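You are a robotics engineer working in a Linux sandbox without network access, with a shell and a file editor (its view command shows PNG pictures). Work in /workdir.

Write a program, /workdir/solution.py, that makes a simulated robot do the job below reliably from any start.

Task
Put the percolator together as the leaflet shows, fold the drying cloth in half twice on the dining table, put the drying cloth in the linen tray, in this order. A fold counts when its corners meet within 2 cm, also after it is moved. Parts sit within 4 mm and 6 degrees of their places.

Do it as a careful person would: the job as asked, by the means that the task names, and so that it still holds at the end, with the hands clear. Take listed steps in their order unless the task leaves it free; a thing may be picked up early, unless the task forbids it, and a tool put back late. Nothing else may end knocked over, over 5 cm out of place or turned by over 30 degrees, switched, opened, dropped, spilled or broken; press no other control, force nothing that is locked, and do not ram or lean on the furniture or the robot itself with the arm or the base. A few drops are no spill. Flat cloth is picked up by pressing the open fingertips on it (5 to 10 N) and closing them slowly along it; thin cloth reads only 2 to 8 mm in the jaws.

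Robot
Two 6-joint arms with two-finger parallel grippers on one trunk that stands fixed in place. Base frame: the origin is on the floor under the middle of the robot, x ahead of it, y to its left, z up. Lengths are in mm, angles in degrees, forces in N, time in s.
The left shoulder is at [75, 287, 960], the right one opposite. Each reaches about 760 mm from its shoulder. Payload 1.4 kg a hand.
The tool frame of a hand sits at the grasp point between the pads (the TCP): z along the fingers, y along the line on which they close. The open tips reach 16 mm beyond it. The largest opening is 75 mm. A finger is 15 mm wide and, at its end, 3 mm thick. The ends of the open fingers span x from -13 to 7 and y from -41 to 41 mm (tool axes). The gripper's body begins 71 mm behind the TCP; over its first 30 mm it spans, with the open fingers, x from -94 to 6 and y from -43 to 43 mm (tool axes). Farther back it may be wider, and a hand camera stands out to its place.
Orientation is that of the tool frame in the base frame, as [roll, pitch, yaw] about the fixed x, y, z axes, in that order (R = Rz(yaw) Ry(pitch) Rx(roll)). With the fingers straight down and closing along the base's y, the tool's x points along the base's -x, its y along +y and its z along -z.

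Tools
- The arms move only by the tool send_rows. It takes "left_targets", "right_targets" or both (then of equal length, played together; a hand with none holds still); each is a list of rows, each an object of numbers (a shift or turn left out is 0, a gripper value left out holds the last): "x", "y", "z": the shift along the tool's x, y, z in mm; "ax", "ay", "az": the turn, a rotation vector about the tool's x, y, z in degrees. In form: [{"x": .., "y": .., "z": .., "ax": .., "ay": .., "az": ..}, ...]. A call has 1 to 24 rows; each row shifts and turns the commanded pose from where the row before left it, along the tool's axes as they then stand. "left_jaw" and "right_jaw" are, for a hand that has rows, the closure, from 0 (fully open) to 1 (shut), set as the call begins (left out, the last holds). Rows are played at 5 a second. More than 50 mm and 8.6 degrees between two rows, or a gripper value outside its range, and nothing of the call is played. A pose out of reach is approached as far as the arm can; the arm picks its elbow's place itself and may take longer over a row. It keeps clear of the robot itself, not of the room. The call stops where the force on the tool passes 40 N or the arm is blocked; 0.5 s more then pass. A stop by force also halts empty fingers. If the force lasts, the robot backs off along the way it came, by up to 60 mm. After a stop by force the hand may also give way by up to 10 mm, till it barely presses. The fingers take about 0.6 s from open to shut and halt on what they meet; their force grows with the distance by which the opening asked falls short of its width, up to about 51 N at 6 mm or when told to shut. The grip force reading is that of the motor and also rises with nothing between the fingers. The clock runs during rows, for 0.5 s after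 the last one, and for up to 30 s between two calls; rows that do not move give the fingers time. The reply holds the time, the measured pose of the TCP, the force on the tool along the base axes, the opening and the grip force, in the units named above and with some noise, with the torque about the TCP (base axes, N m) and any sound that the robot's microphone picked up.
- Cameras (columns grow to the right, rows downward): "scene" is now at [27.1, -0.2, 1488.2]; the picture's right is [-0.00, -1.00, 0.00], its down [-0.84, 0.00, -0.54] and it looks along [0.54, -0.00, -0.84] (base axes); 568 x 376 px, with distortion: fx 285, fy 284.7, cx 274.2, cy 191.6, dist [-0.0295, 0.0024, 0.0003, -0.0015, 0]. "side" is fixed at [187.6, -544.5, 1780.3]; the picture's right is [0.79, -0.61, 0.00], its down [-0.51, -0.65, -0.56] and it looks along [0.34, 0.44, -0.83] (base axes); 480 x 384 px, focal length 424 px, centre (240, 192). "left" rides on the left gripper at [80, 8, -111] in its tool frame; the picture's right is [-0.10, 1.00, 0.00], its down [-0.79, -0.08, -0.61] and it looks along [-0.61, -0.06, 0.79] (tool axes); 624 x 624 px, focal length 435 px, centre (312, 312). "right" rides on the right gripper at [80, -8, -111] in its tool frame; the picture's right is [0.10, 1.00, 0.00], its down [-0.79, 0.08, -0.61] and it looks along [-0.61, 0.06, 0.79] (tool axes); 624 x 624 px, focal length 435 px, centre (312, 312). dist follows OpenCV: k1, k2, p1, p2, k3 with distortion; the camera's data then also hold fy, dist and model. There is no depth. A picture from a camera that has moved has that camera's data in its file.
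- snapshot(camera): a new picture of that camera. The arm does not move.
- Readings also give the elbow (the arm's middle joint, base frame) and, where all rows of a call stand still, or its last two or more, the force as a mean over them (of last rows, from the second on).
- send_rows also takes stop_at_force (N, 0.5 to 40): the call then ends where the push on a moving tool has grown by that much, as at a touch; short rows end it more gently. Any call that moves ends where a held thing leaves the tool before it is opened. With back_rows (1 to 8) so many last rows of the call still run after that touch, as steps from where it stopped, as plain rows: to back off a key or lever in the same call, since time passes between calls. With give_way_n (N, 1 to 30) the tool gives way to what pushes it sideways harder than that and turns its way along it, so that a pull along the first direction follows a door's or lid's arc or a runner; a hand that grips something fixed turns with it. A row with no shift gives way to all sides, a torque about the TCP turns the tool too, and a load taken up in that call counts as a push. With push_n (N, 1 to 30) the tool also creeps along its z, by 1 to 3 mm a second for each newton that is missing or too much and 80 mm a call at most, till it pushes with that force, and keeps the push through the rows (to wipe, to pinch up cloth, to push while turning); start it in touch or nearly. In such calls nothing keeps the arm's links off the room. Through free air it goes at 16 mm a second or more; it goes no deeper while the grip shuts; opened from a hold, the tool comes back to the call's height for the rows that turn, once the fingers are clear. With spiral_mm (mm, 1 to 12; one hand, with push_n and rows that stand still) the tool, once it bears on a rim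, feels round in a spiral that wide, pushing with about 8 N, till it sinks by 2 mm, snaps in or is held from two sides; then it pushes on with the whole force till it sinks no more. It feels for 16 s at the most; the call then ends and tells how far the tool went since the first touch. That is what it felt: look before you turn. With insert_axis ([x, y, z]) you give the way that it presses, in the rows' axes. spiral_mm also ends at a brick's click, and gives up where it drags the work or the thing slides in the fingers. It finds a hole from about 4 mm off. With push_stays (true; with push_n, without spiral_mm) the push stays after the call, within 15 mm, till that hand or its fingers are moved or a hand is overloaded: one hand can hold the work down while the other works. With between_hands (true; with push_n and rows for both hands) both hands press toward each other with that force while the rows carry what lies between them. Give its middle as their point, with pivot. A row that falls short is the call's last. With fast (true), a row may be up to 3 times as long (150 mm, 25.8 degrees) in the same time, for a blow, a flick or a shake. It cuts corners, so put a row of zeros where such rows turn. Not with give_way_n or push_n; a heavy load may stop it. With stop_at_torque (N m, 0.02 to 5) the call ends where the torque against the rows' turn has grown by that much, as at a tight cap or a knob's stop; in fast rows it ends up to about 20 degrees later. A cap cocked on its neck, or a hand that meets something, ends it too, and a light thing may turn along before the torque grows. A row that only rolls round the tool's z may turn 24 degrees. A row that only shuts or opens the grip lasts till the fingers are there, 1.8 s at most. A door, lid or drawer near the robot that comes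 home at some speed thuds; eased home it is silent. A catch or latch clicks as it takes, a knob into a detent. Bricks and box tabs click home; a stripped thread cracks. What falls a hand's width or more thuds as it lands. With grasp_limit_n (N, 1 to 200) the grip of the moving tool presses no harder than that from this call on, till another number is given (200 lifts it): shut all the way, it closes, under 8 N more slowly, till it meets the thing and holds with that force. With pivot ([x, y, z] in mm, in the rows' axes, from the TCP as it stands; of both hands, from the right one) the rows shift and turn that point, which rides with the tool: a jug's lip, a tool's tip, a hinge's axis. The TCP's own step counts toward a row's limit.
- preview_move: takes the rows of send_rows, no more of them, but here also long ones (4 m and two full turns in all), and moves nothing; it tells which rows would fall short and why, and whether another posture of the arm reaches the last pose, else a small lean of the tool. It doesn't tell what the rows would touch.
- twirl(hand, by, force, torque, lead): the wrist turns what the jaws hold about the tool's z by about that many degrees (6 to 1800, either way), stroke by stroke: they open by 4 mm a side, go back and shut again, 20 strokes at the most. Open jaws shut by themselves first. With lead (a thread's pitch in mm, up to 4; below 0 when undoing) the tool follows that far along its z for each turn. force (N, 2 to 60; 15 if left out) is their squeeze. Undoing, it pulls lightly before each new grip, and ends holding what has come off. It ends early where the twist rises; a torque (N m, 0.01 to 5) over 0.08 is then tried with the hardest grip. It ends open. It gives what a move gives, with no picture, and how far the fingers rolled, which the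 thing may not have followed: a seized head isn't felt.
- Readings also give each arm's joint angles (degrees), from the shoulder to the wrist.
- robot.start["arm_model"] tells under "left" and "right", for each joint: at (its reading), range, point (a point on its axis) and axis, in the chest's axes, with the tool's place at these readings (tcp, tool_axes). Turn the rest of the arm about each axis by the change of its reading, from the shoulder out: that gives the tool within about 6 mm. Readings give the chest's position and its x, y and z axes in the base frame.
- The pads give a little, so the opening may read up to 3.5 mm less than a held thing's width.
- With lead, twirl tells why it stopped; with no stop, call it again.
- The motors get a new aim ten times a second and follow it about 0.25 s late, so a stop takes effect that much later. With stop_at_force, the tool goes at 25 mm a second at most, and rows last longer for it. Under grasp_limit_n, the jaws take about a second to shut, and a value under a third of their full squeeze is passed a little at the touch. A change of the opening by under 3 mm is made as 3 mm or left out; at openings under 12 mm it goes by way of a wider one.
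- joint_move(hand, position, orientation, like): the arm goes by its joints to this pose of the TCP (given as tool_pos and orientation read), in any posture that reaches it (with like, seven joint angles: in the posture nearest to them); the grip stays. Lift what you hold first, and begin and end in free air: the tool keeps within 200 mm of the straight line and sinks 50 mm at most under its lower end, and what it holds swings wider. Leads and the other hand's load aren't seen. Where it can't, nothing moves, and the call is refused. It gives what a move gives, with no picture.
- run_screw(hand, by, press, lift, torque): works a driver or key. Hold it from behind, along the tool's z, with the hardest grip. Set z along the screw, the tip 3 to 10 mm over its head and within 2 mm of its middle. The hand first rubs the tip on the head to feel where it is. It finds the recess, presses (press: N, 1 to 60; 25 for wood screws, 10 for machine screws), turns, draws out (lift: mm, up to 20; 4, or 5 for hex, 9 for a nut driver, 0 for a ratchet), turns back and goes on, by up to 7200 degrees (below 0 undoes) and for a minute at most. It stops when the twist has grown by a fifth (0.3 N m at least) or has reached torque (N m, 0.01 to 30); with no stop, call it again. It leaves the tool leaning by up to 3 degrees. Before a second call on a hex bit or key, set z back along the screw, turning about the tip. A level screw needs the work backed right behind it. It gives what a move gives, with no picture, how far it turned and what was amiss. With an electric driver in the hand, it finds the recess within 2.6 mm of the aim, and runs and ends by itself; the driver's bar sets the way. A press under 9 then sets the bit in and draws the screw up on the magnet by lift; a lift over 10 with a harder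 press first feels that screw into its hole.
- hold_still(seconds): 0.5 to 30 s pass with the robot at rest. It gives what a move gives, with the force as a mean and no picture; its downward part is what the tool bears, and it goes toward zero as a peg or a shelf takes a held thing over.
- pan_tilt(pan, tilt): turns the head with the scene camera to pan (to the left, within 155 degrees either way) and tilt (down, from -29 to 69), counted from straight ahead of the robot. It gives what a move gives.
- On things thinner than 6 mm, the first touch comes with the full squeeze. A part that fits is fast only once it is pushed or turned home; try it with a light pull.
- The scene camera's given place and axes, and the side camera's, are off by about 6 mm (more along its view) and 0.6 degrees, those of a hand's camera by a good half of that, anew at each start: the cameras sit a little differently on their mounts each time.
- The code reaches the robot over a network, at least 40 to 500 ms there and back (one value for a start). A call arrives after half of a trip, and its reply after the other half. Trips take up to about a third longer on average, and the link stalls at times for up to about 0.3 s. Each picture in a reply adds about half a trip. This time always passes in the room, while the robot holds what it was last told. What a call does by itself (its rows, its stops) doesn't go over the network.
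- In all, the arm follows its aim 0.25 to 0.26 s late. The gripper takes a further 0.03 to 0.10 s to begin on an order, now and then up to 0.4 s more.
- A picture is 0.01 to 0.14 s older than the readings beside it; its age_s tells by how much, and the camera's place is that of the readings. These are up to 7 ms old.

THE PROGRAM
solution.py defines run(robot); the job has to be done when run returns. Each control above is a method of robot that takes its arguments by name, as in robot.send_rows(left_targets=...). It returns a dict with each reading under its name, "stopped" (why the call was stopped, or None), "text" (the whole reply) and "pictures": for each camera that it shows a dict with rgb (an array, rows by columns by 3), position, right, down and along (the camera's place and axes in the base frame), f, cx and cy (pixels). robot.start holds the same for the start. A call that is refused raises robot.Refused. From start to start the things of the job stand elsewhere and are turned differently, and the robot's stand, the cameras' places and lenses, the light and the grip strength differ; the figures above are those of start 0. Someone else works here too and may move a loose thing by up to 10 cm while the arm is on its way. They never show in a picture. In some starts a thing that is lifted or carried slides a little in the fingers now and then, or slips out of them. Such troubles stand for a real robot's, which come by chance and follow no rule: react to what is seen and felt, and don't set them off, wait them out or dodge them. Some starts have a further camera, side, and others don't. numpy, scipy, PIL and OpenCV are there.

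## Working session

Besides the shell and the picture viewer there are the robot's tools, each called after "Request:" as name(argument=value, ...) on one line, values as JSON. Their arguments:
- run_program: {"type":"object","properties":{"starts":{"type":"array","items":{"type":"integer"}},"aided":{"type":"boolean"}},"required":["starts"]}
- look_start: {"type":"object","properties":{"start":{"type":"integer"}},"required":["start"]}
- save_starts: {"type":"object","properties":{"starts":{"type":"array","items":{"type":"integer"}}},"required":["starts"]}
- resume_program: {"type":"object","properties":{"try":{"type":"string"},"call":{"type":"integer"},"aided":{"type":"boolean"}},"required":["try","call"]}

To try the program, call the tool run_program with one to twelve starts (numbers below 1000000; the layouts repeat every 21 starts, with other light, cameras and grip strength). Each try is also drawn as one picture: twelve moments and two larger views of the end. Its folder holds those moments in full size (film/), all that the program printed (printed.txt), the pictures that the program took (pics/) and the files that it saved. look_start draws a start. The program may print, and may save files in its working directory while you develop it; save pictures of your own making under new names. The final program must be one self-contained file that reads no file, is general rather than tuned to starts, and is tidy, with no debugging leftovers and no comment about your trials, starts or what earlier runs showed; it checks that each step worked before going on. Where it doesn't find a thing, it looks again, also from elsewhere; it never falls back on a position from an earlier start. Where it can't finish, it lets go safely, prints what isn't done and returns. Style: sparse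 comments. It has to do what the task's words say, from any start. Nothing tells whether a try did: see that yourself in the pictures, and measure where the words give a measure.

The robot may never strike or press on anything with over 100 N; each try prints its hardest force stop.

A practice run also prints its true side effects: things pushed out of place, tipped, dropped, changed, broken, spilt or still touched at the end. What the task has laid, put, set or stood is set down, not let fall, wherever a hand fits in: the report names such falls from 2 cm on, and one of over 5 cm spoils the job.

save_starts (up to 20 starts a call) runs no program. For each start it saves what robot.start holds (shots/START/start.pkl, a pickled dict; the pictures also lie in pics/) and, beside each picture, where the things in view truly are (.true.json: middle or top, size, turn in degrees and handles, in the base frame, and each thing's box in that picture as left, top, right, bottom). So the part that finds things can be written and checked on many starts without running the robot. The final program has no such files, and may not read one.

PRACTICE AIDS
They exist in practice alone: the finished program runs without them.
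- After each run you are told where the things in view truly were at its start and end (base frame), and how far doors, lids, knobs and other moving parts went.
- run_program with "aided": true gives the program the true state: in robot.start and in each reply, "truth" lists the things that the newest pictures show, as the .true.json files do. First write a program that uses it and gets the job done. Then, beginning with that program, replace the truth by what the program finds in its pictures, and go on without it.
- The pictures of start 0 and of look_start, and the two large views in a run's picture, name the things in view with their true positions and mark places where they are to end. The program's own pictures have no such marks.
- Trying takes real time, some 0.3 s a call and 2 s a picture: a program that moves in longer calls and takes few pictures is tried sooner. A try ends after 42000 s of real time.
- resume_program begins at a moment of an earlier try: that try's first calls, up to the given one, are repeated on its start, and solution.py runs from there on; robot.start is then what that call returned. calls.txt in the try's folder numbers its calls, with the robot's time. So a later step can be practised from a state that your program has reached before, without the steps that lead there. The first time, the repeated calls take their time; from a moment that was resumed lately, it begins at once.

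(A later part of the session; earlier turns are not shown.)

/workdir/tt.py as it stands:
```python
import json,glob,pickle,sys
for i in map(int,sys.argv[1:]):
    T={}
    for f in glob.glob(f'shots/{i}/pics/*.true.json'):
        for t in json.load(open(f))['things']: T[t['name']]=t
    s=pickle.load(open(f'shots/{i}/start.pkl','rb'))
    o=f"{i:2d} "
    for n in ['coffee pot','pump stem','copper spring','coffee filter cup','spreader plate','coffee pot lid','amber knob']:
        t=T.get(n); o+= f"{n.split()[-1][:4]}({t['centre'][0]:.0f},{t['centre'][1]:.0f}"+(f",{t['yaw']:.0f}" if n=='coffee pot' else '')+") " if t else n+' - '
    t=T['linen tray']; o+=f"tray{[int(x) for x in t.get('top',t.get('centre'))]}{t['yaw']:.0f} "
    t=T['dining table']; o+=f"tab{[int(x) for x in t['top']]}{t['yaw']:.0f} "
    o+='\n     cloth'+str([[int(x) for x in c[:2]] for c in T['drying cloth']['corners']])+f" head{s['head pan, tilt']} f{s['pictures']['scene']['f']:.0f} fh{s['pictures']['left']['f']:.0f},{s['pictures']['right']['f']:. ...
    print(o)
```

```bash
cd /workdir && cat dev/src/a_debug.py dev/src/b_vision.py
```

```text
np.set_printoptions(suppress=True,precision=2,linewidth=200,legacy='1.25')  #D
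_LOG=[None,0]  #D
def LOG(*a,level=1):  #D
    if _LOG[0] is None: _LOG[0]=open('log.txt','a')  #D
    print(*[round(float(x),2) if isinstance(x,(float,np.floating)) else (' '.join(str(y) for y in x) if isinstance(x,tuple) else x) for x in a],file=_LOG[0],flush=True)  #D
def SHOW(job,view,parts,matches):  #D
    im=view.rgb[...,::-1].copy()  #D
    for b in parts:  #D
        if b.known:  #D
            o=Outline(view,b,job.covers(view))  #D
            for x in (o.projected()[0] if len(o.points) else []): cv2.circle(im,tuple(np.int32(x*16)),6,(0,0,255) if (matches.get(b.name) or 0)>MATCH else (255,0,255),-1,shift=4)  #D
    _LOG[1]+=1; cv2.imwrite(f'v{_LOG[1]:03d}.jpg',im,[1,92])  #D
    LOG(f'  v{_LOG[1]}',view.name,' '.join(f'{k}:{v:.2f}' for k,v in matches.items() if v is not None))  #D


class Shape:
    """A body of revolution: its section (radius, height), the corners that show as rims, the sides as outlines."""

    GRAIN = 4

    def __init__(self, section, rims, sides):
        self.section, self.rims, self.sides = np.array(section, float), rims, sides
        self.radius, self.height = self.section.max(0)
        solid = np.zeros((int(self.height + 20) * self.GRAIN, int(self.radius + 10) * self.GRAIN), np.uint8)
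        cv2.fillPoly(solid, [np.int32((self.section + [0, 10]) * self.GRAIN * 16)], 1, shift=4)
        self.field = np.float32(distance_transform_edt(1 - solid) - distance_transform_edt(solid)) / self.GRAIN

    def distance(self, points):
        r, z = np.hypot(points[..., 0], points[..., 1]), points[..., 2] + 10
        column = np.minimum(r * self.GRAIN + 0.5, self.field.shape[1] - 1).astype(int)
        row = np.clip(z * self.GRAIN + 0.5, 0, len(self.field) - 1).astype(int)
        return self.field[row, column] + np.maximum(np.hypot(r - column / self.GRAIN, z - row / self.GRAIN) - 0.2, 0)

    def edges(self, eye, step):
        """Points and tangents of the edges for a camera at eye."""
        reach, toward = np.hypot(eye[0], eye[1]) + 1e-6, np.arctan2(eye[1], eye[0])
        slopes, found = np.diff(self.section, axis=0), []
        for k in self.rims:
            r, z = self.section[abs(k)]
            angles = np.linspace(0, 2 * np.pi, max(12, int(2 * np.pi * r / step)), endpoint=False)
            if k < 0:
                lit = [dz * (reach * np.cos(angles - toward) - r) - dr * (eye[2] - z) for dr, dz in slopes[-k - 1:-k + 1]]
                angles = angles[lit[0] * lit[1] < 0]
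            found += [(r, z, a, 0, 0, 1) for a in angles]
        for k in self.sides:
            (r, z), (dr, dz) = self.section[k], slopes[k]
            graze, count = (r + dr / dz * (eye[2] - z)) / reach, max(1, int(np.hypot(dr, dz) / step))
            if abs(graze) < 1:
                found += [(r + t * dr, z + t * dz, toward + side * np.arccos(graze), dr, dz, 0)
                          for t in (np.arange(count) + 0.5) / count for side in (-1, 1)]
        r, z, a, dr, dz, da = np.array(found).T
        c, s = np.cos(a), np.sin(a)
        return np.c_[r * c, r * s, z], unit(np.c_[dr * c - da * s, dr * s + da * c, dz])

    def hides(self, points, eye):
        rays, middle, size = unit(eye - points), UP * self.height / 2, np.hypot(self.radius, self.height / 2)
        along = ((middle - points) * rays).sum(1)
        near = (norm(points + along[:, None] * rays - middle) < size) & (along > -size) & (along < norm(eye - points))
        steps = np.maximum(along[near, None] + np.arange(-size, size, 1.2), 0.9)
        near[near] = (self.distance(points[near, None] + steps[..., None] * rays[near, None]) < -0.3).any(1)
        return near


SHAPES = {
    "pot": Shape([(0, 0), (46.9, 0), (46.9, 114.8), (43.8, 114.8), (43.8, 4), (0, 4)], [1, 2, 3], [1]),
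    "stem": Shape([(0, 0), (41.4, 0), (41.4, 3.2), (4.8, 11.5), (4.8, 46.5), (10.9, 46.5), (10.9, 50.4), (4.8, 50.4),
                   (4.8, 126.5), (3.5, 131), (0, 131)], [1, 2, 5, 6, 9], [2, 3, 5, 7, 8]),
    "spring": Shape([(6.2, 0), (8.6, 0), (8.6, 20), (6.2, 20), (6.2, 0)], [1, 2, 3], [1]),
    "cup": Shape([(5.3, 0), (29, 0), (29, 39.9), (25.95, 39.9), (25.95, 3), (8.7, 3), (8.7, 38), (5.3, 38), (5.3, 0)],
                 [1, 2, 3, 6, 7], [1]),
    "plate": Shape([(5.3, 0), (29.5, 0), (29.5, 2.7), (11, 2.7), (11, 14), (5.3, 14), (5.3, 0)], [1, 2, 3, 4, 5], [3]),
    "lid": Shape([(39, 0), (42.2, 0), (42.2, 7), (47.9, 7), (47.9, 9.2), (14.5, 32.4), (14.5, 45.8), (9.8, 45.8),
                  (9.8, 33), (0, 33), (0, 30), (12, 30), (39, 11)], [1, 3, 4, 5, 6, 7], [1, 4, 5]),
    "knob": Shape([(0, 0), (9.2, 0), (9.2, 8.15), (14.1, 8.15), (14.85, 16.9), (12.6, 23.6), (7.2, 30), (0, 30)],
                  [1, 3, -4, -5, -6], [1, 3, 4, 5]),
}


class Part:
    """One part of the percolator, lying in the room or riding in a hand."""

    def __init__(self, name, belief):
        self.name, self.belief, self.shape = name, belief, SHAPES[name]
        self.holder, self.frame, self.pivot, self.known = None, EYE, 0.0, False
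        belief.reset(name, 0, np.ones(5))

    def put(self, place, spread, rise=0.1, tilt=0.03):
        self.holder, self.frame, self.pivot, self.known = None, EYE, 0.0, True
        self.belief.reset(self.name, np.r_[place, 0, 0], [spread, spread, rise, tilt * DEG, tilt * DEG])

    def attach(self, arm):
        (p, R), (tool_p, tool_R) = self.pose(), arm.pose()
        R = R @ rot(UP * heading(-tool_R[:, 1] @ R) * DEG + UP * np.pi / 2)
        self.holder, self.frame, self.pivot = arm, tool_R.T @ R, (tool_p - p) @ R[:, 2]
        place = (p - tool_p) @ R + UP * self.pivot
        self.belief.reset(self.name, [place[0], 0, place[2], 0, 0], [2, 0.7, 1.5, 1.5 * DEG, 3 * DEG])

    def anchor(self):
        p, R = self.holder.pose() if self.holder else (np.zeros(3), EYE)
        return p + R @ self.frame @ self.belief[self.name][:3], R @ self.frame

    def pose(self):
        p, R = self.anchor()
        R = R @ rot(np.r_[self.belief[self.name][3:], 0])
        return p - self.pivot * R[:, 2], R

    def at(self, height=0.0):
        p, R = self.pose()
        return p + height * R[:, 2]

    def twist(self):
        own = self.belief.place(self.name, twists(*self.anchor())[:, :5])
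        return own + self.holder.twist() if self.holder else own

    def edges(self, eye, step):
        return self.shape.edges(eye, step)

    def hides(self, points, eye):
        p, R = self.pose()
        return self.shape.hides((points - p) @ R, (eye - p) @ R)


class Fingers:
    """The fingers as a camera sees them; y counts outward from a finger's inner face."""

    LINES = [
        (1, [(5.37, 2.32, 16), (5.2, 5.01, 1.75), (5.49, 7.26, -12.1), (5.59, 15.14, -31.31), (5.63, 24.36, -53.47)]),
        (1, [(4.52, -0.07, 15.33), (-4.97, -0.1, 15.29)]),
        (1, [(-6.53, -0.09, 14.44), (-13.73, -0.08, 6.82), (-19.43, -0.02, 0.46), (-28.02, 0.44, -9.86),
             (-39.26, 1.16, -22.54), (-49.12, 0.83, -39.35)]),
        (-1, [(5.45, 2.66, 16), (5.35, 5.24, 2.3), (5.51, 7.76, -12.33), (5.57, 14.37, -28.24), (5.57, 22.08, -46.59)]),
        (-1, [(4.47, 0.28, 15.17), (-5.03, 0.26, 15.15)]),
        (-1, [(-6.02, 0.2, 14.03), (-13.03, 0.23, 6.59), (-18.71, 0.31, 0.54), (-26.8, 0.77, -9.66)]),
    ]
    DEPTHS = [-70, -57, -45, -31, -22, -12, 0, 14, 16]
    THICKNESS = [26, 26, 21, 15, 11.5, 7.5, 5.3, 2.9, 2.6]
    FAR_SIDE = [-94, -94, -62, -45, -39, -30, -19.5, -6.5, -5]

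    def __init__(self, arm):
        self.arm, self.name = arm, "fingers"
        self.pose, self.twist = arm.pose, arm.twist

    def edges(self, eye, step):
        points, tangents = [], []
        for side, line in self.LINES:
            line = (np.array(line) + [0, self.arm.width / 2, 0]) * [1, side * self.arm.mirror, 1]
            for a, b in zip(line, line[1:]):
                count = int(norm(b - a) / 1.5)
                points += [a + (b - a) * (k + 0.5) / count for k in range(count)]
                tangents += [b - a] * count
        return np.array(points), unit(np.array(tangents))

    def hides(self, points, eye):
        p, R = self.pose()
        points, eye = (points - p) @ R, (eye - p) @ R
        z = np.arange(17.0, -63, -1.5)
        share = (z - eye[2]) / np.maximum(points[:, 2:] - eye[2], 1e-3)
        x, y = (eye[k] + share * (points[:, k:k + 1] - eye[k]) for k in (0, 1))
        y = np.abs(y) - self.arm.width / 2
        inside = ((y > -0.4) & (y < np.interp(z, self.DEPTHS, self.THICKNESS) + 1.5) & (x < 6.5)
                  & (x > np.interp(z, self.DEPTHS, self.FAR_SIDE) - 1.5) & (share < 1))
        return inside.any(1) | (x[:, -1] < 9)


class View:
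    """One picture, with its camera's pose as it is believed to be."""

    def __init__(self, picture, name, belief, arm=None):
        self.name, self.belief, self.arm = name, belief, arm
        self.f, self.centre = picture["f"], np.array([picture["cx"], picture["cy"]]) - 0.5
        self.given, self.rgb = picture_pose(picture), np.asarray(picture["rgb"], np.uint8)
        if "dist" in picture:
            lens = np.array([[self.f, 0, self.centre[0]], [0, picture.get("fy", self.f), self.centre[1]], [0, 0, 1]])
            ideal = np.array([[self.f, 0, self.centre[0]], [0, self.f, self.centre[1]], [0, 0, 1]])
            maps = cv2.initUndistortRectifyMap(lens, np.array(picture["dist"], float), EYE, ideal,
                                               self.rgb.shape[1::-1], cv2.CV_32FC1)
            self.rgb = cv2.remap(self.rgb, *maps, cv2.INTER_CUBIC, borderMode=cv2.BORDER_REPLICATE)
        self.size = np.array(self.rgb.shape[1::-1])
        self.image = cv2.GaussianBlur(np.sqrt(self.rgb.astype(np.float32) + 8) * 16, (0, 0), 0.7)
        self.maps = {}
        if arm:
            arm.R = self.given[1] @ arm.mount[1].T
            arm.p = self.given[0] - arm.R @ arm.mount[0]
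            belief.reset(arm.side + " play", 0, arm.PLAY)
        elif name not in belief.index:
            belief.reset(name, 0, [5, 5, 8] + [0.6 * DEG] * 3)

    def pose(self):
        if self.arm:
            (p, R), error = self.arm.pose(), self.belief[self.name + " mount"]
            return p + R @ (self.arm.mount[0] + error[:3]), R @ rot(error[3:]) @ self.arm.mount[1]
        (p, R), error = self.given, self.belief[self.name]
        return p + R @ error[:3], R @ rot(error[3:])

    def twist(self):
        if self.arm:
            own = twists(self.pose()[0], self.arm.pose()[1])
            return self.arm.twist() + self.belief.place(self.name + " mount", own)
        return self.belief.place(self.name, twists(*self.pose()))

    def project(self, points):
        p, R = self.pose()
        seen = (points - p) @ R
        return seen[..., :2] / np.maximum(seen[..., 2:], 1) * self.f + self.centre

    def cast(self, pixels, height=TABLE):
        """Where the rays through these pixels meet a level plane."""
        p, R = self.pose()
        rays = (np.asarray(pixels) - self.centre) / self.f @ R[:, :2].T + R[:, 2]
        return p + rays * (height - p[2]) / np.minimum(rays[..., 2:], -1e-3)

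    def shows(self, pixels, margin=5):
        return ((pixels > margin) & (pixels < self.size - 1 - margin)).all(-1)

    def motion(self, points):
        """How the pixels of these points move per unit of twist: n x 2 x 6."""
        p, R = self.pose()
        seen = (points - p) @ R
        depth = np.maximum(seen[:, 2], 1)[:, None, None]
        shift = (R.T[:2] - seen[:, :2, None] / depth * R[:, 2]) * self.f / depth
        return np.concatenate([shift, np.cross(points[:, None], shift)], -1)

    def directions(self, blur):
        """Edge strength by doubled angle, as two channels."""
        if blur not in self.maps:
            smooth = cv2.GaussianBlur(self.image, (0, 0), min(0.6 * blur, 1.3))
            gx, gy = cv2.Sobel(smooth, -1, 1, 0) / 8, cv2.Sobel(smooth, -1, 0, 1) / 8
            xx, xy, yy = (gx * gx).mean(2), (gx * gy).mean(2), (gy * gy).mean(2)
            field = np.dstack([xx - yy, 2 * xy]) / (xx + yy + 9)[..., None]
            self.maps[blur] = cv2.GaussianBlur(field, (0, 0), 0.6 * blur) if blur > 1.5 else field
        return self.maps[blur]

    def nearest_edges(self, pixels, normals, reach):
        """Offsets along the normals to the best edge within reach, and the edges' strength from 0 to 1."""
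        steps = np.arange(-reach - 1.5, reach + 1.6, 0.5)
        line = pixels[:, None] + steps[:, None] * normals[:, None]
        sideways = normals[:, None, ::-1] * [-1.2, 1.2]
        profile = sum(sample(self.image, line + k * sideways, cv2.INTER_CUBIC) for k in (-1, 0, 1)) / 3
        slope = np.sqrt(np.square(profile[:, 2:] - profile[:, :-2]).mean(2))
        middle = slope[:, 1:-1]
        merit = ((middle > slope[:, :-2]) & (middle >= slope[:, 2:])) * middle / (middle + 8)
        best, rows = (merit * np.exp(-0.5 * (steps[2:-2] / (0.6 * reach)) ** 2)).argmax(1), np.arange(len(pixels))
        a, b, c = (slope[rows, best + k] for k in range(3))
        offsets = steps[best + 2] + np.clip(0.25 * (a - c) / np.minimum(a - 2 * b + c, -1e-6), -0.5, 0.5)
        return offsets, (merit[rows, best] > 0) * np.clip((b - 2) / 8, 0, 1)


def sample(image, pixels, how=cv2.INTER_LINEAR):
    return cv2.remap(image, pixels.astype(np.float32), None, how, borderMode=cv2.BORDER_REPLICATE)


class Outline:
    """The edges of one body that a view should show."""

    def __init__(self, view, body, covers):
        self.view, self.body = view, body
        (p, R), eye = body.pose(), view.pose()[0]
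        points, tangents = body.edges((eye - p) @ R, max(norm(eye - p) - 40, 60) * 3.2 / view.f)
        world = points @ R.T + p
        seen = view.shows(view.project(world)) & ((world - eye) @ view.pose()[1][:, 2] > 25)
        for cover in covers:
            seen[seen] = ~cover.hides(world[seen], eye)
        self.points, self.tangents = points[seen], tangents[seen]

    def projected(self):
        p, R = self.body.pose()
        world = self.points @ R.T + p
        pixels = self.view.project(world)
        along = unit(self.view.project(world + 0.1 * self.tangents @ R.T) - pixels)
        return pixels, along[:, ::-1] * [-1, 1], self.view.motion(world), self.body.twist() - self.view.twist()

    def lock(self, belief):
        """Search all poses that the belief allows, from coarse to fine, and move its mean to the best."""
        pixels, normals, motion, twist = self.projected()
        pick = slice(None, None, 1 + len(pixels) // 130)
        pixels, normals, motion = pixels[pick], normals[pick], motion[pick].reshape(-1, 6)
        values, vectors = np.linalg.eigh(belief.cov)
        root = vectors * np.sqrt(np.maximum(values, 0))
        u, s, vt = np.linalg.svd(motion @ twist @ root, full_matrices=False)
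        modes, spread = (u * s)[:, :6].T.reshape(6, -1, 2), s[:6] / np.sqrt(len(pixels))
        doubled = np.c_[normals[:, 0] ** 2 - normals[:, 1] ** 2, 2 * normals.prod(1)]
        blurs = [b for b in (24, 12, 6, 3, 1.5) if np.prod(1 + 2 * np.floor(3.5 * spread / b + 0.3)) < 15000] or [24]
        best, spans = np.zeros((1, 6)), np.floor(3.5 * spread / blurs[-1] + 0.3)
        for blur in [b for b in (24, 12, 6, 3, 1.5) if b <= blurs[-1]]:
            grid = itertools.product(*(np.arange(-n, n + 1) * blur / (s + 1e-9) for n, s in zip(spans, spread)))
            tries = (best[:, None] + np.array(list(grid))).reshape(-1, 6)[:32000]
            field = sample(self.view.directions(blur), pixels + np.tensordot(tries, modes, 1))
            merit = np.einsum("tnk,nk->t", field, doubled) / len(pixels) * np.exp(-0.015 * np.square(tries).sum(1))
            best, spans = tries[np.argsort(-merit)[:20]], 1.0 * (spread > blur / 6)
        belief.mean = belief.mean + root @ vt[:6].T @ best[0]

    def measure(self, reach):
        """Rows and misses for the filter, and the share of the edges that lie where they should."""
        pixels, normals, motion, twist = self.projected()
        offsets, strength = self.view.nearest_edges(pixels, normals, reach)
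        weights = strength / np.sqrt(1 + (offsets / (0.25 * reach)) ** 2)
        weights *= np.sqrt(min(1, 30 / (np.square(weights).sum() + 1e-9))) / 0.35
        rows = np.einsum("nk,nkt->nt", normals, motion) * weights[:, None] @ twist
        return rows, offsets * weights, np.mean(np.minimum(1, 3 * strength) * (np.abs(offsets) < 0.9))


def refine(belief, prior, outlines, reaches):
    for reach in reaches:
        rows, misses, shares = zip(*(outline.measure(reach) for outline in outlines))
        belief.update(prior, np.vstack(rows), np.hstack(misses))
    return shares


def track(view, bodies, covers):
    """Fit these bodies to the picture and learn from it. Gives each body's match: None where it is out of sight."""
    belief, matches, found = view.belief, {}, []
    first = belief.save()
    for body in bodies:
        prior, outline = belief.save(), Outline(view, body, covers)
        matches[body.name] = None
        if len(outline.points) >= 16:
            outline.lock(belief)
            outline = Outline(view, body, covers)
        if len(outline.points) >= 16:
            matches[body.name] = refine(belief, prior, [outline], (4, 3, 2, 2))[0]
        if (matches[body.name] or 0) > MATCH:
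            found.append(outline)
        else:
            belief.restore(prior)
    if len(found) > 1:
        refine(belief, first, found, (2, 2))
    return matches


MATCH = 0.5
```

```bash
cd /workdir && cat dev/src/c_room.py dev/src/d_drive.py dev/src/f_assemble.py
```

```text
def box_distance(points, middle, half, yaw=0.0):
    beyond = np.abs((points - middle) @ rot(UP * yaw * DEG)) - half
    return norm(np.maximum(beyond, 0)) + np.minimum(beyond.max(-1), 0)


def polyline(corners, step):
    corners = np.array(corners, float)
    return np.vstack([np.linspace(a, b, int(norm(b - a) / step) + 2) for a, b in zip(corners, corners[1:])])


SPOUT = polyline([(-52, 0, 39), (-68, 0, 62), (-72, 0, 94), (-86, 0, 108)], 9)
HANDLE = polyline([(51, 0, 100), (74, 0, 100), (82, 0, 90), (80, 0, 47), (72, 0, 36), (52, 0, 29)], 9)


def hand_balls(arm, width):
    """Balls (x, y, z, radius) that outline a hand in its tool frame."""
    balls = []
    for z, side in itertools.product((16, 9, 1, -8, -18, -30, -44, -57, -69), (-1, 1)):
        thick, far = (np.interp(z, Fingers.DEPTHS, v) for v in (Fingers.THICKNESS, Fingers.FAR_SIDE))
        balls += [(x, side * (width / 2 + y), z, 0) for x, y in
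                  ((5.4, 0), (5.4, thick), (far, 0), (far, thick), (far / 3, thick), (far / 1.5, thick))]
    balls += [(x, y, -76, 10) for x in (-86, -65, -44, -23, -2) for y in (-36, -12, 12, 36)]
    balls += [(x, y, -102, 16) for x in (-80, -44, -8) for y in (-30, 30)]
    balls += [(-44, 0, -125, 36), (-44, 0, -165, 36), (5, 0, -130, 13), (30, 0, -130, 13), (55, 0, -130, 13)]
    return np.array(balls + [(89, -9 * arm.mirror, -123, 21)])


class Room:
    """What stands about, for keeping the arms clear of it."""

    def __init__(self, belief):
        self.parts = {name: Part(name, belief) for name in SHAPES}
        self.arms = {}
        self.pot_yaw, self.leaflet, self.tray, self.wall = 0.0, None, None, 2000.0

    def standing(self):
        return [part for part in self.parts.values() if part.known and not part.holder]

    def distance(self, points, skip=()):
        """From these points to the nearest thing other than the table."""
        gaps = [box_distance(points, [0, 0, 600], [162, 470, 268]), self.wall - points[..., 0]]
        for part in self.standing():
            if part not in skip:
                p, R = part.pose()
                gaps.append(part.shape.distance((points - p) @ R))
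        if self.parts["pot"].known:
            x, y, z = np.moveaxis((points - self.parts["pot"].at()) @ rot(UP * self.pot_yaw * DEG), -1, 0)
            handle = np.hypot(np.maximum(np.abs(x - 66) - 16, 0), np.maximum(np.abs(z - 65) - 36, 0))
            spout = np.hypot(np.maximum(np.abs(x + 69) - 17, 0), np.maximum(np.abs(z - 73) - 35, 0))
            gaps += [np.hypot(handle, y) - 7, np.hypot(spout, y) - 9]
        if self.leaflet:
            foot, yaw, width = self.leaflet
            x, y, z = np.moveaxis((points - foot) @ rot(UP * yaw * DEG), -1, 0)
            board = np.maximum(np.maximum(0.52 * z - 0.85 * x, -x), z - 262)
            gaps.append(np.hypot(np.maximum(board, 0), np.maximum(np.abs(y) - width / 2, 0)) - 5)
        if self.tray and "tray" not in skip:
            middle, yaw, size = self.tray
            gaps.append(box_distance(points, middle, np.r_[size / 2, 30], yaw))
        return np.min(gaps, 0)

    def balls(self, arm, q, width=None, load=True):
        """Centres and radii of the balls that outline an arm and its load, for a batch of joint angles."""
        p, R, axes, joints = arm.true_chain(q)
        balls = hand_balls(arm, arm.width if width is None else width)
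        if load and arm.load:
            (tool_p, tool_R), (load_p, load_R) = arm.pose(), arm.load.pose()
            skin = np.array([r * level(yaw) + z * UP for r, z in arm.load.shape.section if z == 0 or r > 20
                             for yaw in range(0, 360, 45)])
            balls = np.vstack([balls, np.c_[(skin @ load_R.T + load_p - tool_p) @ tool_R, np.zeros(len(skin))]])
        links = np.concatenate([joints[..., 3:5, :], joints[..., 4:5, :] - 25 * axes[..., 4:5, :] * arm.mirror,
                                (joints[..., 2:3, :] + 2 * joints[..., 3:4, :]) / 3], -2)
        centres = np.concatenate([balls[:, :3] @ R.swapaxes(-1, -2) + p[..., None, :], links], -2)
        return centres, np.r_[balls[:, 3], 45, 38, 38, 42]

    def clearance(self, arm, q, width=None, skip=(), load=True, table=0.0):
        """Least gap between an arm and all else; the fingers' gap to the table counts as greater by `table`."""
        centres, radii = self.balls(arm, q, width, load)
        gaps = np.minimum(self.distance(centres, skip), centres[..., 2] - TABLE + table * (radii == 0)) - radii
        gaps = np.minimum(gaps, norm((centres - arm.base)[..., :2]) - radii - 32 + np.maximum(centres[..., 2] - 1050, 0))
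        other = self.arms["left" if arm.side == "right" else "right"]
        theirs, their_radii = self.balls(other, other.q)
        big, their_big = radii > 15, their_radii > 15
        apart = norm(centres[..., big, None, :] - theirs[their_big]) - radii[big, None] - their_radii[their_big]
        return np.minimum(gaps.min(-1), apart.min((-1, -2)) - 45)

    def route(self, arm, goal, margin=20.0):
        """Joint angles from here to the goal, by way of raised poses where the direct way is not clear."""
        ends, stops = np.array([arm.q, goal]), []
        for q in ends:
            p, R = arm.true_chain(q)[:2]
            inward = unit((arm.base - p) * [1, 1, 0])
            shifts = [up * UP + back * inward for up in (30, 70, 120, 180, 250) for back in (0, 50, 120)]
            stops.append([q] + list(arm.solve(p + np.array(shifts), R, lever=25)[0]))
        allowed = np.minimum(self.clearance(arm, ends) - 0.5, margin)
        tips, known = arm.true_chain(ends)[0], {}

        def leg(a, b):
            if (a, b) not in known:
                first, last = stops[a[0]][a[1]], stops[b[0]][b[1]]
                qs = np.linspace(first, last, int(np.abs(last - first).max() / 0.03) + 2)
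                away = norm(arm.true_chain(qs)[0][:, None] - tips)
                wanted = np.minimum((allowed + 0.25 * np.maximum(away - 25, 0)).min(1), margin)
                known[a, b] = (self.clearance(arm, qs) - wanted).min(), qs
            return known[a, b]

        places = [arm.true_chain(np.array(qs))[0] for qs in stops]
        ways = sorted(itertools.product(range(len(stops[0])), repeat=2), key=lambda w: norm(
            np.diff([tips[0], places[0][w[0]], places[1][w[1]], tips[1]], axis=0)).sum())
        best = -np.inf, None
        for i, j in ways:
            legs, worst = [((0, 0), (0, i)), ((1, j), (1, 0)), ((0, i), (1, j))], np.inf
            for a, b in legs:
                worst = min(worst, leg(a, b)[0]) if worst > best[0] else worst
            if worst > best[0]:
                best = worst, np.vstack([leg(*legs[k])[1] for k in (0, 2, 1)])
            if worst >= 0:
                break
        LOG("route", i, j, round(best[0], 1), allowed)  #D
        if best[0] < -0.8 * margin:
            raise Trouble(f"no clear way for the {arm.side} arm")
        return best[1]


def between(start, goal, step, turn=7.5):
    """Poses along the straight way to the goal, at most a step and a turn apart."""
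    swing = rotvec(goal[1] @ start[1].T)
    count = int(max(norm(goal[0] - start[0]) / step, norm(swing) / DEG / turn)) + 1
    return [(start[0] + (goal[0] - start[0]) * k / count, rot(swing * k / count) @ start[1]) for k in range(1, count + 1)]


class Driver:
    """Moves the arms in true coordinates and takes the pictures."""

    def __init__(self, robot):
        self.robot, self.belief = robot, Belief()
        self.room = Room(self.belief)
        self.room.arms = self.arms = {side: Arm(side, robot.start, self.belief) for side in ("left", "right")}
        self.left, self.right, self.parts = self.arms["left"], self.arms["right"], self.room.parts
        self.fingers = {side: Fingers(arm) for side, arm in self.arms.items()}

    def take(self, reply):
        for arm in self.arms.values():
            arm.read(reply)
            if reply["stopped"] or norm(arm.aim[0] - arm.p) > 10 or norm(rotvec(arm.aim[1] @ arm.R.T)) > 3 * DEG:
                arm.aim = arm.p, arm.R
        self.reply = reply  #D
        LOG("   t", reply["time"], reply["stopped"] or "", *[(a.side[0], a.pose()[0].round(1), a.force, a.width) for a in self.busy], level=2)  #D
        return reply["stopped"]

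    def play(self, paths, rest=1, **options):
        """Send the arms through these poses, given as the readings count; says why they stopped, if they did."""
        count, rows = max(map(len, paths.values())) + rest, {}
        self.busy = list(paths)  #D
        for arm, path in paths.items():
            path = [arm.aim] + list(path)
            path += path[-1:] * (count + 1 - len(path))
            rows[arm] = [(dict(zip(("x", "y", "z", "ax", "ay", "az"),
                                   map(float, np.r_[(b[0] - a[0]) @ a[1], rotvec(a[1].T @ b[1]) / DEG]))), b)
                         for a, b in zip(path, path[1:])]
        for k in range(0, count, 24):
            for arm in rows:
                arm.aim = rows[arm][k:k + 24][-1][1]
            targets = {arm.side + "_targets": [row for row, _ in rows[arm][k:k + 24]] for arm in rows}
            stopped = self.take(self.robot.send_rows(**targets, **options))
            if stopped:
                return stopped
        return None

    def glide(self, arm, p, R, step=30.0, **options):
        """Straight to a true pose."""
        return self.play({arm: between(arm.aim, arm.reading_for(p, R), step)}, **options)

    def nudge(self, arm, shift, turn=np.zeros(3), step=20.0, **options):
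        """Move by this much from where the tool has got to."""
        arm.aim = arm.p, arm.R
        return self.play({arm: between(arm.aim, (arm.p + shift, rot(turn) @ arm.R), step)}, **options)

    def settle(self, arm, p, R, within=1.0, tries=4):
        for _ in range(tries):
            now_p, now_R = arm.pose()
            turn = rotvec(R @ now_R.T)
            if norm(p - now_p) < within and norm(turn) < within * DEG or self.nudge(arm, p - now_p, turn):
                return

    def travel(self, arm, p, R, lever=200.0):
        """To a true pose by a clear way."""
        self.follow(arm, self.room.route(arm, arm.solve(p, R, lever)[0]))

    def follow(self, arm, qs):
        poses, path, step = list(zip(*arm.chain(qs)[:2])), [arm.aim], 32 if arm.load else 45
        for pose, after in zip(poses, poses[1:] + [None]):
            if after is None or len(between(path[-1], after, step)) > 1:
                path += between(path[-1], pose, step + 3, 8.3)
        stopped = self.play({arm: path[1:]})
        if stopped:
            raise Trouble(f"the {arm.side} arm was stopped on its way: {stopped}")

    def jaws(self, arm, width, rest=3, **options):
        return self.play({arm: []}, rest, **{arm.side + "_jaw": float(np.clip(1 - width / 75, 0, 1))}, **options)

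    def view(self, camera):
        picture = self.robot.snapshot(camera=camera)["pictures"][camera]
        return View(picture, camera, self.belief, self.arms.get(camera))

    def covers(self, view):
        return [part for part in self.parts.values() if part.known] + ([self.fingers[view.name]] if view.arm else [])

    def look(self, arm, *names):
        """Fit the named parts, or all, to a new picture of this hand."""
        view = self.view(arm.side)
        parts = [self.parts[name] for name in names or ("pot", "lid", "cup", "plate", "stem", "knob", "spring")]
        matches = track(view, [part for part in parts if part.known], self.covers(view))
        SHOW(self, view, parts, matches)  #D
        return matches

    def calibrate(self, arm, widths=(75, 48, 24)):
        """Find how the hand's camera sits, from its own fingers."""
        for width in widths:
            if abs(arm.width - width) > 3:
                self.jaws(arm, width, rest=5)
            view = self.view(arm.side)
            match = track(view, [self.fingers[arm.side]], [])
            LOG("calibrate", arm.side, match, self.belief[arm.side + " mount"])  #D


# Per part: height of the fingertips on it, its width there, and the heights above the table of its foot
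# where it meets what takes it and where it is seated.
STEPS = {
    "stem": (106.0, 9.6, 114.6, 3.0),
    "spring": (6.0, 17.2, 134.0, 53.4),
    "cup": (27.0, 58.0, 134.0, 73.4),
    "plate": (5.5, 22.0, 134.0, 113.3),
    "lid": (35.0, 29.0, 114.6, 107.6),
    "knob": (10.5, 29.7, 153.4, 145.3),
}
PITCHES = np.arange(0.0, 60.0, 5.0)
SWINGS = np.arange(-100.0, 101.0, 10.0)


def grip_place(name, foot, R):
    return foot + STEPS[name][0] * UP - 15 * R[..., 2]


class Assembler(Driver):
    def stances(self, name, foot, lifts, width, wanted, skip):
        """For every pitch: the cost, yaw and gap of the best stance to hold a part on a plumb line over foot."""
        arm = self.right
        yaws = heading(foot - arm.base) + SWINGS
        R = facing(yaws, PITCHES[:, None])
        q, miss = arm.solve(grip_place(name, foot + np.reshape(lifts, (-1, 1, 1, 1)) * UP, R), R)
        gap = self.room.clearance(arm, q, width, skip, load=False, table=20).min(0)
        cramped = np.maximum(6 - np.minimum(q - arm.limits[0], arm.limits[1] - q).min((0, -1)) / DEG, 0)
        cost = (30 * np.square(np.maximum(1 - gap / wanted, 0)) + 100 * (gap < 0) + 200 * (miss.max(0) > 0.5)
                + 0.5 * cramped + 0.05 * np.abs(SWINGS))
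        best, rows = cost.argmin(1), np.arange(len(PITCHES))
        return cost[rows, best], yaws[best], gap[rows, best]

    def pick_stances(self, name, foot):
        return self.stances(name, foot, (0, 15, 40), min(STEPS[name][1] + 26, 75), 12, [self.parts[name]])

    def fit_stances(self, name):
        _, width, entry, seat = STEPS[name]
        return self.stances(name, self.parts["pot"].at(), (seat + 10 * (name == "spring"), entry, max(entry, 134) + 22),
                            width + 5, 6, [part for part in self.parts.values() if part.name != "pot"])

    def pick(self, name, yaw, pitch):
        arm, part, R = self.right, self.parts[name], facing(yaw, pitch)
        width = STEPS[name][1]
        self.jaws(arm, min(width + 26, 75))
        self.travel(arm, grip_place(name, part.at() + 42 * UP, R), R)
        self.look(arm)
        self.glide(arm, grip_place(name, part.at() + 14 * UP, R), R, 15)
        self.look(arm)
        self.glide(arm, grip_place(name, part.at(), R), R, 10)
        self.settle(arm, grip_place(name, part.at(), R), R)
        self.look(arm, name)
        LOG("miss", (arm.pose()[0] - grip_place(name, part.at(), R)) @ rot(UP * yaw * DEG))  #D
        self.jaws(arm, 0, rest=8, grasp_limit_n=25)
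        LOG("width", arm.width, self.reply["right_grip_force"])  #D
        part.attach(arm)
        arm.load = part
        LOG("in hand", self.belief[name][:3], self.belief[name][3:] / DEG, part.pivot)  #D
        self.nudge(arm, 30 * UP)
        self.look(arm, name)
        LOG("in hand", self.belief[name][:3], self.belief[name][3:] / DEG)  #D

    def goal(self, name, height):
        """Where on the axis of what takes this part its foot would be at this height over the table."""
        taker = self.parts["pot" if name in ("stem", "lid") else "lid" if name == "knob" else "stem"]
        p, R = taker.pose()
        return p + R[:, 2] * (TABLE + height - p[2]), R[:, 2]

    def steer(self, part, height, step=20.0, **options):
        """Bring the held part onto that axis."""
        (foot, R), (goal, axis), tool = part.pose(), self.goal(part.name, height), self.right.pose()[0]
        turn = np.cross(R[:, 2], axis)
        turn *= norm(turn) > 0.7 * DEG
        return self.nudge(self.right, goal + rot(turn) @ (tool - foot) - tool, turn, step, **options)

    def offset(self, part):
        foot = part.at()
        return (foot - self.goal(part.name, foot[2] - TABLE)[0])[:2], foot[2] - TABLE

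    def check(self, name):
        part = self.parts[name]
        self.belief.loosen(name, [0.15, 0.1, 0.15, 0.2 * DEG, 0.3 * DEG])
        names = {"stem": ("pot",), "lid": ("pot", "plate"), "knob": ("pot", "lid")}.get(name, ("pot", "stem"))
        matches = self.look(self.right, name, *names)
        LOG("   off", *self.offset(part), "tilt", part.pose()[1][:2, 2] / DEG, "F", self.right.force, "hand", self.belief[name][:3], self.belief[name][3:] / DEG, "rod", (self.parts["stem"].at(131) - self.parts["pot"].at()))  #D
        return matches

    def fit(self, name, yaw, pitch):
        arm, part, R = self.right, self.parts[name], facing(yaw, pitch)
        _, width, entry, seat = STEPS[name]
        top = max(entry, 134) + 24
        self.travel(arm, grip_place(name, self.parts["pot"].at(top), R), R)
        self.check(name)
        self.steer(part, top - 4)
        self.check(name)
        for k in range(10):
            self.steer(part, entry + 3)
            self.check(name)
            if norm(self.offset(part)[0]) < 0.4 and self.offset(part)[1] < entry + 4.5:
                break
        for k in range(4):
            self.nudge(arm, -3 * UP, step=2)
            self.check(name)
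        if self.offset(part)[1] > entry - 3:
            self.jaws(arm, 0, rest=5, push_n=6, spiral_mm=3, insert_axis=list(map(float, -UP @ arm.pose()[1])))
            LOG(self.reply["text"][-400:])
            self.check(name)
        for k in range(12):
            height = self.offset(part)[1]
            if height < seat + 0.7 or arm.force[2] > 7:
                break
            self.nudge(arm, -min(height - seat + 1, 15) * UP - np.r_[self.offset(part)[0], 0] * (name in ("stem", "lid")), step=5, stop_at_force=8)
            self.check(name)
        self.jaws(arm, width + 6, rest=5)
        arm.load = None
        part.put(self.goal(name, seat)[0] if name != "stem" else np.r_[part.at()[:2], TABLE + seat], 1.0, 1.0, 1.0 if name != "stem" else 0.2)
        self.nudge(arm, (top - seat) * UP)
        self.look(arm, "pot", name)
        LOG("seated", part.at() - self.parts["pot"].at(), part.pose()[1][:2, 2] / DEG)
```

```bash
cd /workdir && cat dev/build.py dev/x_aid.py dev/x1.py dev/x_cl.py dev/x4.py dev/cv.py dev/mont.py dev/lib.py
```

```text
import glob,sys,re
fs=sorted(glob.glob('/workdir/dev/src/[a-y]_*.py')); final='final' in sys.argv
s=''.join(open(f).read() for f in fs)+''.join(open(f).read() for f in sys.argv[1:] if f!='final')
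if final: s=''.join(l for l in s.splitlines(True) if not l.rstrip().endswith('#D'))
compile(s,'solution.py','exec'); open('/workdir/solution.py','w').write(s); print(len(s.splitlines()),'lines')

NAMES={'coffee pot':'pot','pump stem':'stem','copper spring':'spring','coffee filter cup':'cup','spreader plate':'plate','coffee pot lid':'lid','amber knob':'knob'}
def truth(robot,cams=('scene',)):
    T={}
    for c in cams: T.update({NAMES.get(t['name'],t['name']):t for t in robot.snapshot(camera=c)['truth']})
    return T
def aided(j,robot):
    T={NAMES.get(t['name'],t['name']):t for t in robot.start['truth']}
    for n,p in j.parts.items():
        if n in T: p.put(np.r_[T[n]['centre'][:2],750],1.5)
    j.room.pot_yaw=T['pot']['yaw']; t=T['dining table']['top']; j.room.wall=t[0]+300
    j.room.leaflet=(np.array([t[0]+95,t[1],750]),0,500)
    return T
def run(robot):
    j=Assembler(robot); aided(j,robot)
    j.travel(j.left,np.array([250,430,1000.]),facing(30,5))
    j.calibrate(j.right,(75,24,48))
    for p,yaw in(([230,-380,1000],0),([300,-240,1000],-15)):
        j.travel(j.right,np.array(p,float),facing(yaw,10)); j.look(j.right)
    for n in STEPS:
        LOG('=====',n)
        a=j.pick_stances(n,j.parts[n].at()); b=j.fit_stances(n); k=(a[0]+b[0]+.25*PITCHES).argmin()
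        LOG(PITCHES[k],a[1][k],b[1][k],a[2][k],b[2][k])
        j.pick(n,a[1][k],PITCHES[k]); j.fit(n,b[1][k],PITCHES[k])
        LOG('truth',{k:(np.array(v['centre']),v.get('tilt')) for k,v in truth(robot,('right',)).items() if k in('pot',n)})
def cl(robot,tag=''):
    T=truth(robot); c=T.get('drying cloth',{}); C=np.array(c.get('own_corners',np.zeros((4,3))),float); LOG('CLOTH',tag,C.astype(int).tolist(),c.get('lies_open'),c.get('top_z'))
    if 'side' in robot.start['pictures']: robot.snapshot(camera='side')
    return C
def both(j,goals,step=25,**kw):
    paths={a:between(a.aim,a.reading_for(g[0]-16*g[1][:,2],g[1]),step) for a,g in goals.items()}; n=max(map(len,paths.values()))
    return j.play({a:between(a.aim,paths[a][-1],(norm(paths[a][-1][0]-a.aim[0])+1e-6)/(n-.5),99) for a in goals},**kw)
def tip(a): p,R=a.pose(); return p+16*R[:,2]
def pinch(j,a,at,R,w=30,F=7):
    j.jaws(a,w); j.travel(a,at+30*UP-16*R[:,2],R)
    j.glide(a,at+8*UP-16*R[:,2],R,10); j.settle(a,at+8*UP-16*R[:,2],R)
    ax=list(map(float,-UP@a.pose()[1]))
    j.play({a:[]},10,push_n=F,insert_axis=ax,push_stays=True); j.view(a.side)
    LOG('pressed',tip(a)-at,a.force,'roll',a.pose()[1][2,1]/DEG)
    j.jaws(a,0,rest=8,push_n=F,insert_axis=ax,grasp_limit_n=30); j.view(a.side)
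    LOG('shut',tip(a)-at,a.width,a.force); a.aim=a.p,a.R
def park(j):
    j.travel(j.left,np.array([250,430,1000.]),facing(30,5)); j.travel(j.right,np.array([250,-400,1000.]),facing(0,10))
def prep(robot):
    j=Assembler(robot); T=aided(j,robot); L,Rr=j.left,j.right
    for a in(L,Rr): j.calibrate(a,(75,40))
    j.travel(Rr,np.array([300,-300,1000.]),facing(0,10)); j.look(Rr)
    j.travel(Rr,np.array([250,-400,1000.]),facing(0,10)); j.look(Rr)
    j.travel(L,np.array([330,-20,950.]),facing(-60,15)); j.look(L)
    j.travel(L,np.array([340,0,900.]),facing(-70,25)); j.look(L)
    park(j); return j,T
def run(robot):
    j,T=prep(robot); L,Rr=j.left,j.right
    C=np.array(T['drying cloth']['own_corners'],float); C=C[np.argsort(C[:,0])]; near=C[:2][np.argsort(C[:2,1])]; far=C[2:][np.argsort(C[2:,1])]
    mid=(near+far)/2; ey=unit(mid[1]-mid[0]); ex=np.cross(ey,UP); yaw=heading(ex)
    R={L:facing(yaw-90,0),Rr:facing(yaw+90,-10)}; at={L:mid[1]-65*ey,Rr:mid[0]+65*ey}
    for a in(L,Rr): pinch(j,a,at[a],R[a],50)
    cl(robot,'pinched'); at={a:np.r_[tip(a)[:2],751] for a in at}
    for dx,dz in((0,70),(0,150),(50,150),(30,115),(-10,75),(-50,35),(-80,8)):
        both(j,{a:(at[a]+dx*ex+dz*UP,R[a]) for a in at}); C=cl(robot,(dx,dz)); LOG(tip(L),tip(Rr),L.force)
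    j.play({L:[],Rr:[]},5,left_jaw=.7,right_jaw=.7)
    j.play({a:between(a.aim,(a.aim[0]+60*UP,a.aim[1]),20) for a in at}); park(j); C=cl(robot,'fold 1')
    m=C.mean(0)-70*ex; m[2]=752; R=facing(yaw,5); pinch(j,L,m,R,56); cl(robot,'pinched'); m=np.r_[tip(L)[:2],751]
    for dy,dz in((0,100),(0,215),(-80,215),(-55,175),(0,120),(60,60),(112,10)):
        both(j,{L:(m+dy*ey+dz*UP,R)}); C=cl(robot,(dy,dz)); LOG(tip(L),L.width)
    j.jaws(L,25,rest=5); j.nudge(L,60*UP); park(j); cl(robot,'fold 2')
import cv2,sys,glob,json,numpy as np; sys.path.insert(0,'/workdir/dev')
from mont import mont
# cv.py run cam x y half cols width [first last]: crops about a world point
run,cam=sys.argv[1:3]; x,y,half,cols,w=map(int,sys.argv[3:8]); fs=sorted(glob.glob(f'/workdir/runs/{run}*/pics/*_{cam}.png'))
if len(sys.argv)>8: fs=eval('fs['+sys.argv[8]+']') if ',' not in sys.argv[8] else [fs[int(i)] for i in sys.argv[8].split(',')]
ims=[]
for f in fs:
    d=json.load(open(f[:-3]+'json')); X=np.array([d['right'],d['down'],d['along']])@(np.array([x,y,790])-d['position']); u=X[:2]/X[2]*d['f']+[d['cx'],d['cy']]; r=int(half/X[2]*d['f'])
    ims.append(cv2.resize(cv2.getRectSubPix(cv2.imread(f),(2*r,int(1.6*r)),tuple(map(float,u))),(w,int(w*.8)),interpolation=cv2.INTER_CUBIC))
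mont(ims,'/workdir/pics/m.png',cols,None,[f.split('/')[-1][:3] for f in fs])
import sys,cv2,numpy as np
def mont(ims,out,cols=3,w=None,labels=None):
    ims=[cv2.imread(i) if isinstance(i,str) else i for i in ims]
    if w: ims=[cv2.resize(i,(w,int(i.shape[0]*w/i.shape[1])),interpolation=cv2.INTER_AREA if w<i.shape[1] else cv2.INTER_CUBIC) for i in ims]
    H=max(i.shape[0] for i in ims);W=max(i.shape[1] for i in ims)
    rows=(len(ims)+cols-1)//cols
    M=np.zeros((rows*H,cols*W,3),np.uint8)
    for k,i in enumerate(ims):
        i=i.copy()
        cv2.putText(i,str(labels[k] if labels else k),(4,18),0,.55,(0,255,255),2)
        M[k//cols*H:k//cols*H+i.shape[0],k%cols*W:k%cols*W+i.shape[1]]=i
    cv2.imwrite(out,M)
if __name__=='__main__':
    f=sys.argv[3:]
    mont(f,'/workdir/pics/m.png',int(sys.argv[1]),int(sys.argv[2]),[x.split('/')[-1][:-4] for x in f])
import glob,pickle,json,sys,time
for _f in sorted(glob.glob('/workdir/dev/src/[a-y]_*.py')): exec(compile(open(_f).read(),_f,'exec'))
sys.path.insert(0,'/workdir/dev')
from mont import mont
np.set_printoptions(suppress=True,precision=2,linewidth=170)
NAMES={'coffee pot':'pot','pump stem':'stem','copper spring':'spring','coffee filter cup':'cup','spreader plate':'plate','coffee pot lid':'lid','amber knob':'knob'}
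def things(st):
    T={}
    for f in glob.glob(f'/workdir/shots/{st}/pics/*.true.json'):
        for t in json.load(open(f))['things']: T[NAMES.get(t['name'],t['name'])]=t
    return T
def start(st): return pickle.load(open(f'/workdir/shots/{st}/start.pkl','rb'))
def draw(view,bodies,covers,k=1):
    im=cv2.resize(view.rgb[...,::-1],None,fx=k,fy=k,interpolation=cv2.INTER_CUBIC)
    for b in bodies:
        o=Outline(view,b,covers if b.name!='fingers' else [])
        if len(o.points):
            for x in o.projected()[0]: cv2.circle(im,tuple(np.int32(((x+.5)*k-.5)*16)),10,(0,0,255),-1,shift=4)
    return im
```

```bash
cd /workdir && ls runs runs/012_start2 runs/012_start2/pics | head -100; cat runs/012_start2/log.txt | grep -v "   t " | head -60; python3 tt.py 0 1 2 3
```

```text
runs:
003_start0
004_start0
005_start0
005_start1
005_start11
005_start19
005_start2
005_start3
005_start4
005_start7
006_start0
006_start1
006_start2
006_start3
006_start4
006_start5
006_start6
006_start7
007_start2
008_start3
009_start3
010_start2
011_start2
012_start2

runs/012_start2:
calls.txt
film
film.png
log.txt
pics
printed.txt
solution.py
v001.jpg
v002.jpg
v003.jpg
v004.jpg

runs/012_start2/pics:
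000_left.json
000_left.png
000_right.json
000_right.png
000_scene.json
000_scene.png
000_side.json
000_side.png
001_left.json
001_left.png
003_left.json
003_left.png
004_right.json
004_right.png
006_right.json
006_right.png
009_right.json
009_right.png
011_right.json
011_right.png
014_left.json
014_left.png
016_left.json
016_left.png
026_left.json
026_left.png
029_left.json
029_left.png
037_right.json
037_right.png
040_right.json
040_right.png
041_scene.json
041_scene.png
042_side.json
042_side.png
044_scene.json
044_scene.png
045_side.json
045_side.png
047_scene.json
047_scene.png
048_side.json
048_side.png
050_scene.json
050_scene.png
051_side.json
051_side.png
053_scene.json
053_scene.png
054_side.json
054_side.png
056_scene.json
056_scene.png
057_side.json
057_side.png
059_scene.json
059_scene.png
060_side.json
060_side.png
calibrate left {'fingers': 0.984201} [-3.25 -2.09  0.57 -0.    0.01  0.  ]
calibrate left {'fingers': 0.9453485} [-3.31 -2.37  0.56 -0.    0.01  0.  ]
calibrate right {'fingers': 0.9375344} [-1.17 -0.68  0.18  0.   -0.    0.  ]
calibrate right {'fingers': 0.89889896} [-1.13 -0.61  0.3   0.   -0.    0.  ]
route 0 0 113.1 [20. 20.]
  v1 right pot:0.98 lid:0.89 plate:0.98 stem:0.88 spring:0.71
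route 0 0 109.2 [20. 20.]
  v2 right pot:0.95 lid:0.85 cup:0.91 plate:0.91 stem:0.83 knob:0.82 spring:0.75
route 0 0 134.2 [20. 20.]
  v3 left pot:0.75 cup:0.79 plate:0.81 stem:0.85 knob:0.95
route 0 0 113.2 [20. 20.]
  v4 left pot:0.83 lid:0.37 cup:0.84 plate:0.84 knob:0.95
route 0 0 112.6 [20. 20.]
route 0 0 118.5 [20. 20.]
route 0 0 11.0 [20. 20.]
pressed [0.9  0.61 0.93] [0.  0.9 7.1] roll 0.02
shut [0.42 1.39 0.69] 2.1 [-1.7 -0.8  7.6]
route 0 0 0.5 [ 20.   -38.81]
pressed [-0.44  1.45  1.83] [-0.1  0.6  5.7] roll 0.13
shut [ 0.18 -0.84  1.51] 2.1 [-0.9 -0.2  7.8]
CLOTH pinched [[248, -163, 751], [488, -162, 751], [495, 239, 751], [253, 237, 751]] 0.88 778.0
CLOTH 0 70 [[263, -162, 751], [470, -162, 751], [473, 240, 751], [274, 239, 751]] 0.76 820.0
[373.33 174.42 804.5 ] [ 368.16 -102.18  799.97] [-0.6  0.   0.1]
CLOTH 0 150 [[354, -163, 773], [365, -152, 771], [405, 225, 775], [388, 231, 774]] 0.09 916.0
[374.23 172.76 901.59] [ 369.   -102.59  899.95] [-0.1 -0.2 -0.4]
CLOTH 50 150 [[401, -163, 779], [417, -149, 776], [456, 222, 779], [431, 230, 778]] 0.13 920.0
[423.95 170.32 905.15] [ 418.55 -101.93  904.39] [-1.1  0.2 -0.5]
CLOTH 30 115 [[411, -166, 751], [422, -158, 751], [427, 232, 751], [412, 234, 751]] 0.15 883.0
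[405.19 171.88 867.85] [ 400.13 -102.25  866.01] [ 0.5 -0.4  0.1]
CLOTH -10 75 [[412, -165, 751], [421, -157, 752], [425, 234, 752], [411, 235, 751]] 0.28 844.0
[365.62 173.41 828.77] [ 360.02 -100.99  826.49] [ 0.1 -0.5  0. ]
CLOTH -50 35 [[411, -165, 751], [421, -157, 752], [424, 235, 752], [411, 235, 751]] 0.41 804.0
[325.44 174.26 788.92] [321.23 -99.93 787.14] [1.  0.1 0.3]
CLOTH -80 8 [[411, -165, 751], [416, -157, 753], [421, 236, 753], [411, 236, 751]] 0.49 778.0
[295.63 174.44 762.77] [291.43 -99.92 761.36] [0.9 0.  1.2]
route 0 0 0.5 [-44.96  20.  ]
route 0 0 23.7 [20. 20.]
CLOTH fold 1 [[411, -165, 751], [416, -157, 753], [421, 236, 753], [411, 236, 751]] 0.53 769.0
route 0 0 11.5 [20. 20.]
pressed [ 0.31 -1.09  0.78] [-0.9  0.7  7.4] roll -0.13
shut [ 1.17 -1.3   0.63] 10.5 [0.5 0.7 9.2]
CLOTH pinched [[406, -147, 751], [410, -140, 753], [418, 218, 753], [408, 218, 751]] 0.46 787.0
CLOTH 0 100 [[390, -117, 751], [396, -103, 753], [440, 175, 751], [420, 181, 751]] 0.38 857.0
[342.27  39.39 832.25] 10.5
CLOTH 0 215 [[298, -24, 751], [413, -7, 794], [414, 61, 792], [376, 83, 751]] 0.13 988.0
[345.66  36.97 967.03] 10.2
CLOTH -80 215 [[298, -24, 751], [415, -55, 795], [395, 17, 791], [364, 39, 751]] 0.13 989.0
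[344.64 -15.77 967.65] 10.2
CLOTH -55 175 [[300, -24, 751], [411, -44, 751], [412, 9, 751], [363, 46, 751]] 0.14 945.0
[346.25 -17.4  924.54] 10.2
CLOTH 0 120 [[302, -22, 751], [399, -65, 751], [416, 7, 751], [363, 46, 751]] 0.2 891.0
[347.15  37.45 869.9 ] 10.2
CLOTH 60 60 [[302, -22, 751], [395, -69, 751], [416, 7, 751], [363, 46, 751]] 0.26 837.0
[347.53  97.81 810.22] 10.2
CLOTH 112 10 [[287, -26, 751], [408, -26, 751], [426, 1, 751], [361, 62, 751]] 0.29 794.0
[351.61 149.27 762.44] 10.2
route 0 0 48.6 [20. 20.]
route 0 0 118.5 [20. 20.]
CLOTH fold 2 [[287, -26, 751], [408, -28, 751], [426, 1, 751], [361, 62, 751]] 0.31 795.0
 0 pot(544,-252,20) stem(502,-402) spri(732,-223) cup(314,-327) plat(393,-233) lid(647,-412) knob(399,-338) tray[539, 421, 757]-98 tab[571, 30, 750]-90 
     cloth[[359, 247], [339, -155], [619, -165], [641, 237]] head[-0.2, 57.0] f285 fh435,435 [ 2.7100e+01 -2.0000e-01  1.4882e+03] []
 1 pot(507,-254,1) stem(470,-411) spri(635,-153) cup(356,-335) plat(315,-232) lid(706,-316) knob(565,-398) tray[465, 404, 757]-74 tab[571, 30, 750]-90 
     cloth[[309, 239], [295, -163], [576, -169], [591, 233]] head[-1.5, 59.1] f277 fh435,435 [  24.6   -1.9 1485.6] []
 2 pot(456,-267,-1) stem(338,-400) spri(645,-360) cup(234,-426) plat(266,-219) lid(470,-401) knob(236,-337) tray[417, 411, 757]-99 tab[471, 30, 750]-90 
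     cloth[[517, 237], [235, 239], [226, -164], [508, -166]] head[-1.1, 61.0] f288 fh435,435 [ 2.2300e+01 -1.3000e+00  1.4832e+03] ['leaflet']
 3 pot(438,-211,-1) stem(419,-343) spri(367,-132) cup(307,-347) plat(263,-163) lid(620,-271) knob(297,-271) tray[541, 474, 757]-89 tab[521, 80, 750]-90 
     cloth[[567, 287], [285, 289], [276, -114], [558, -116]] head[-1.7, 63.2] f239 fh435,435 [  19.5   -1.9 1480.7] []
```

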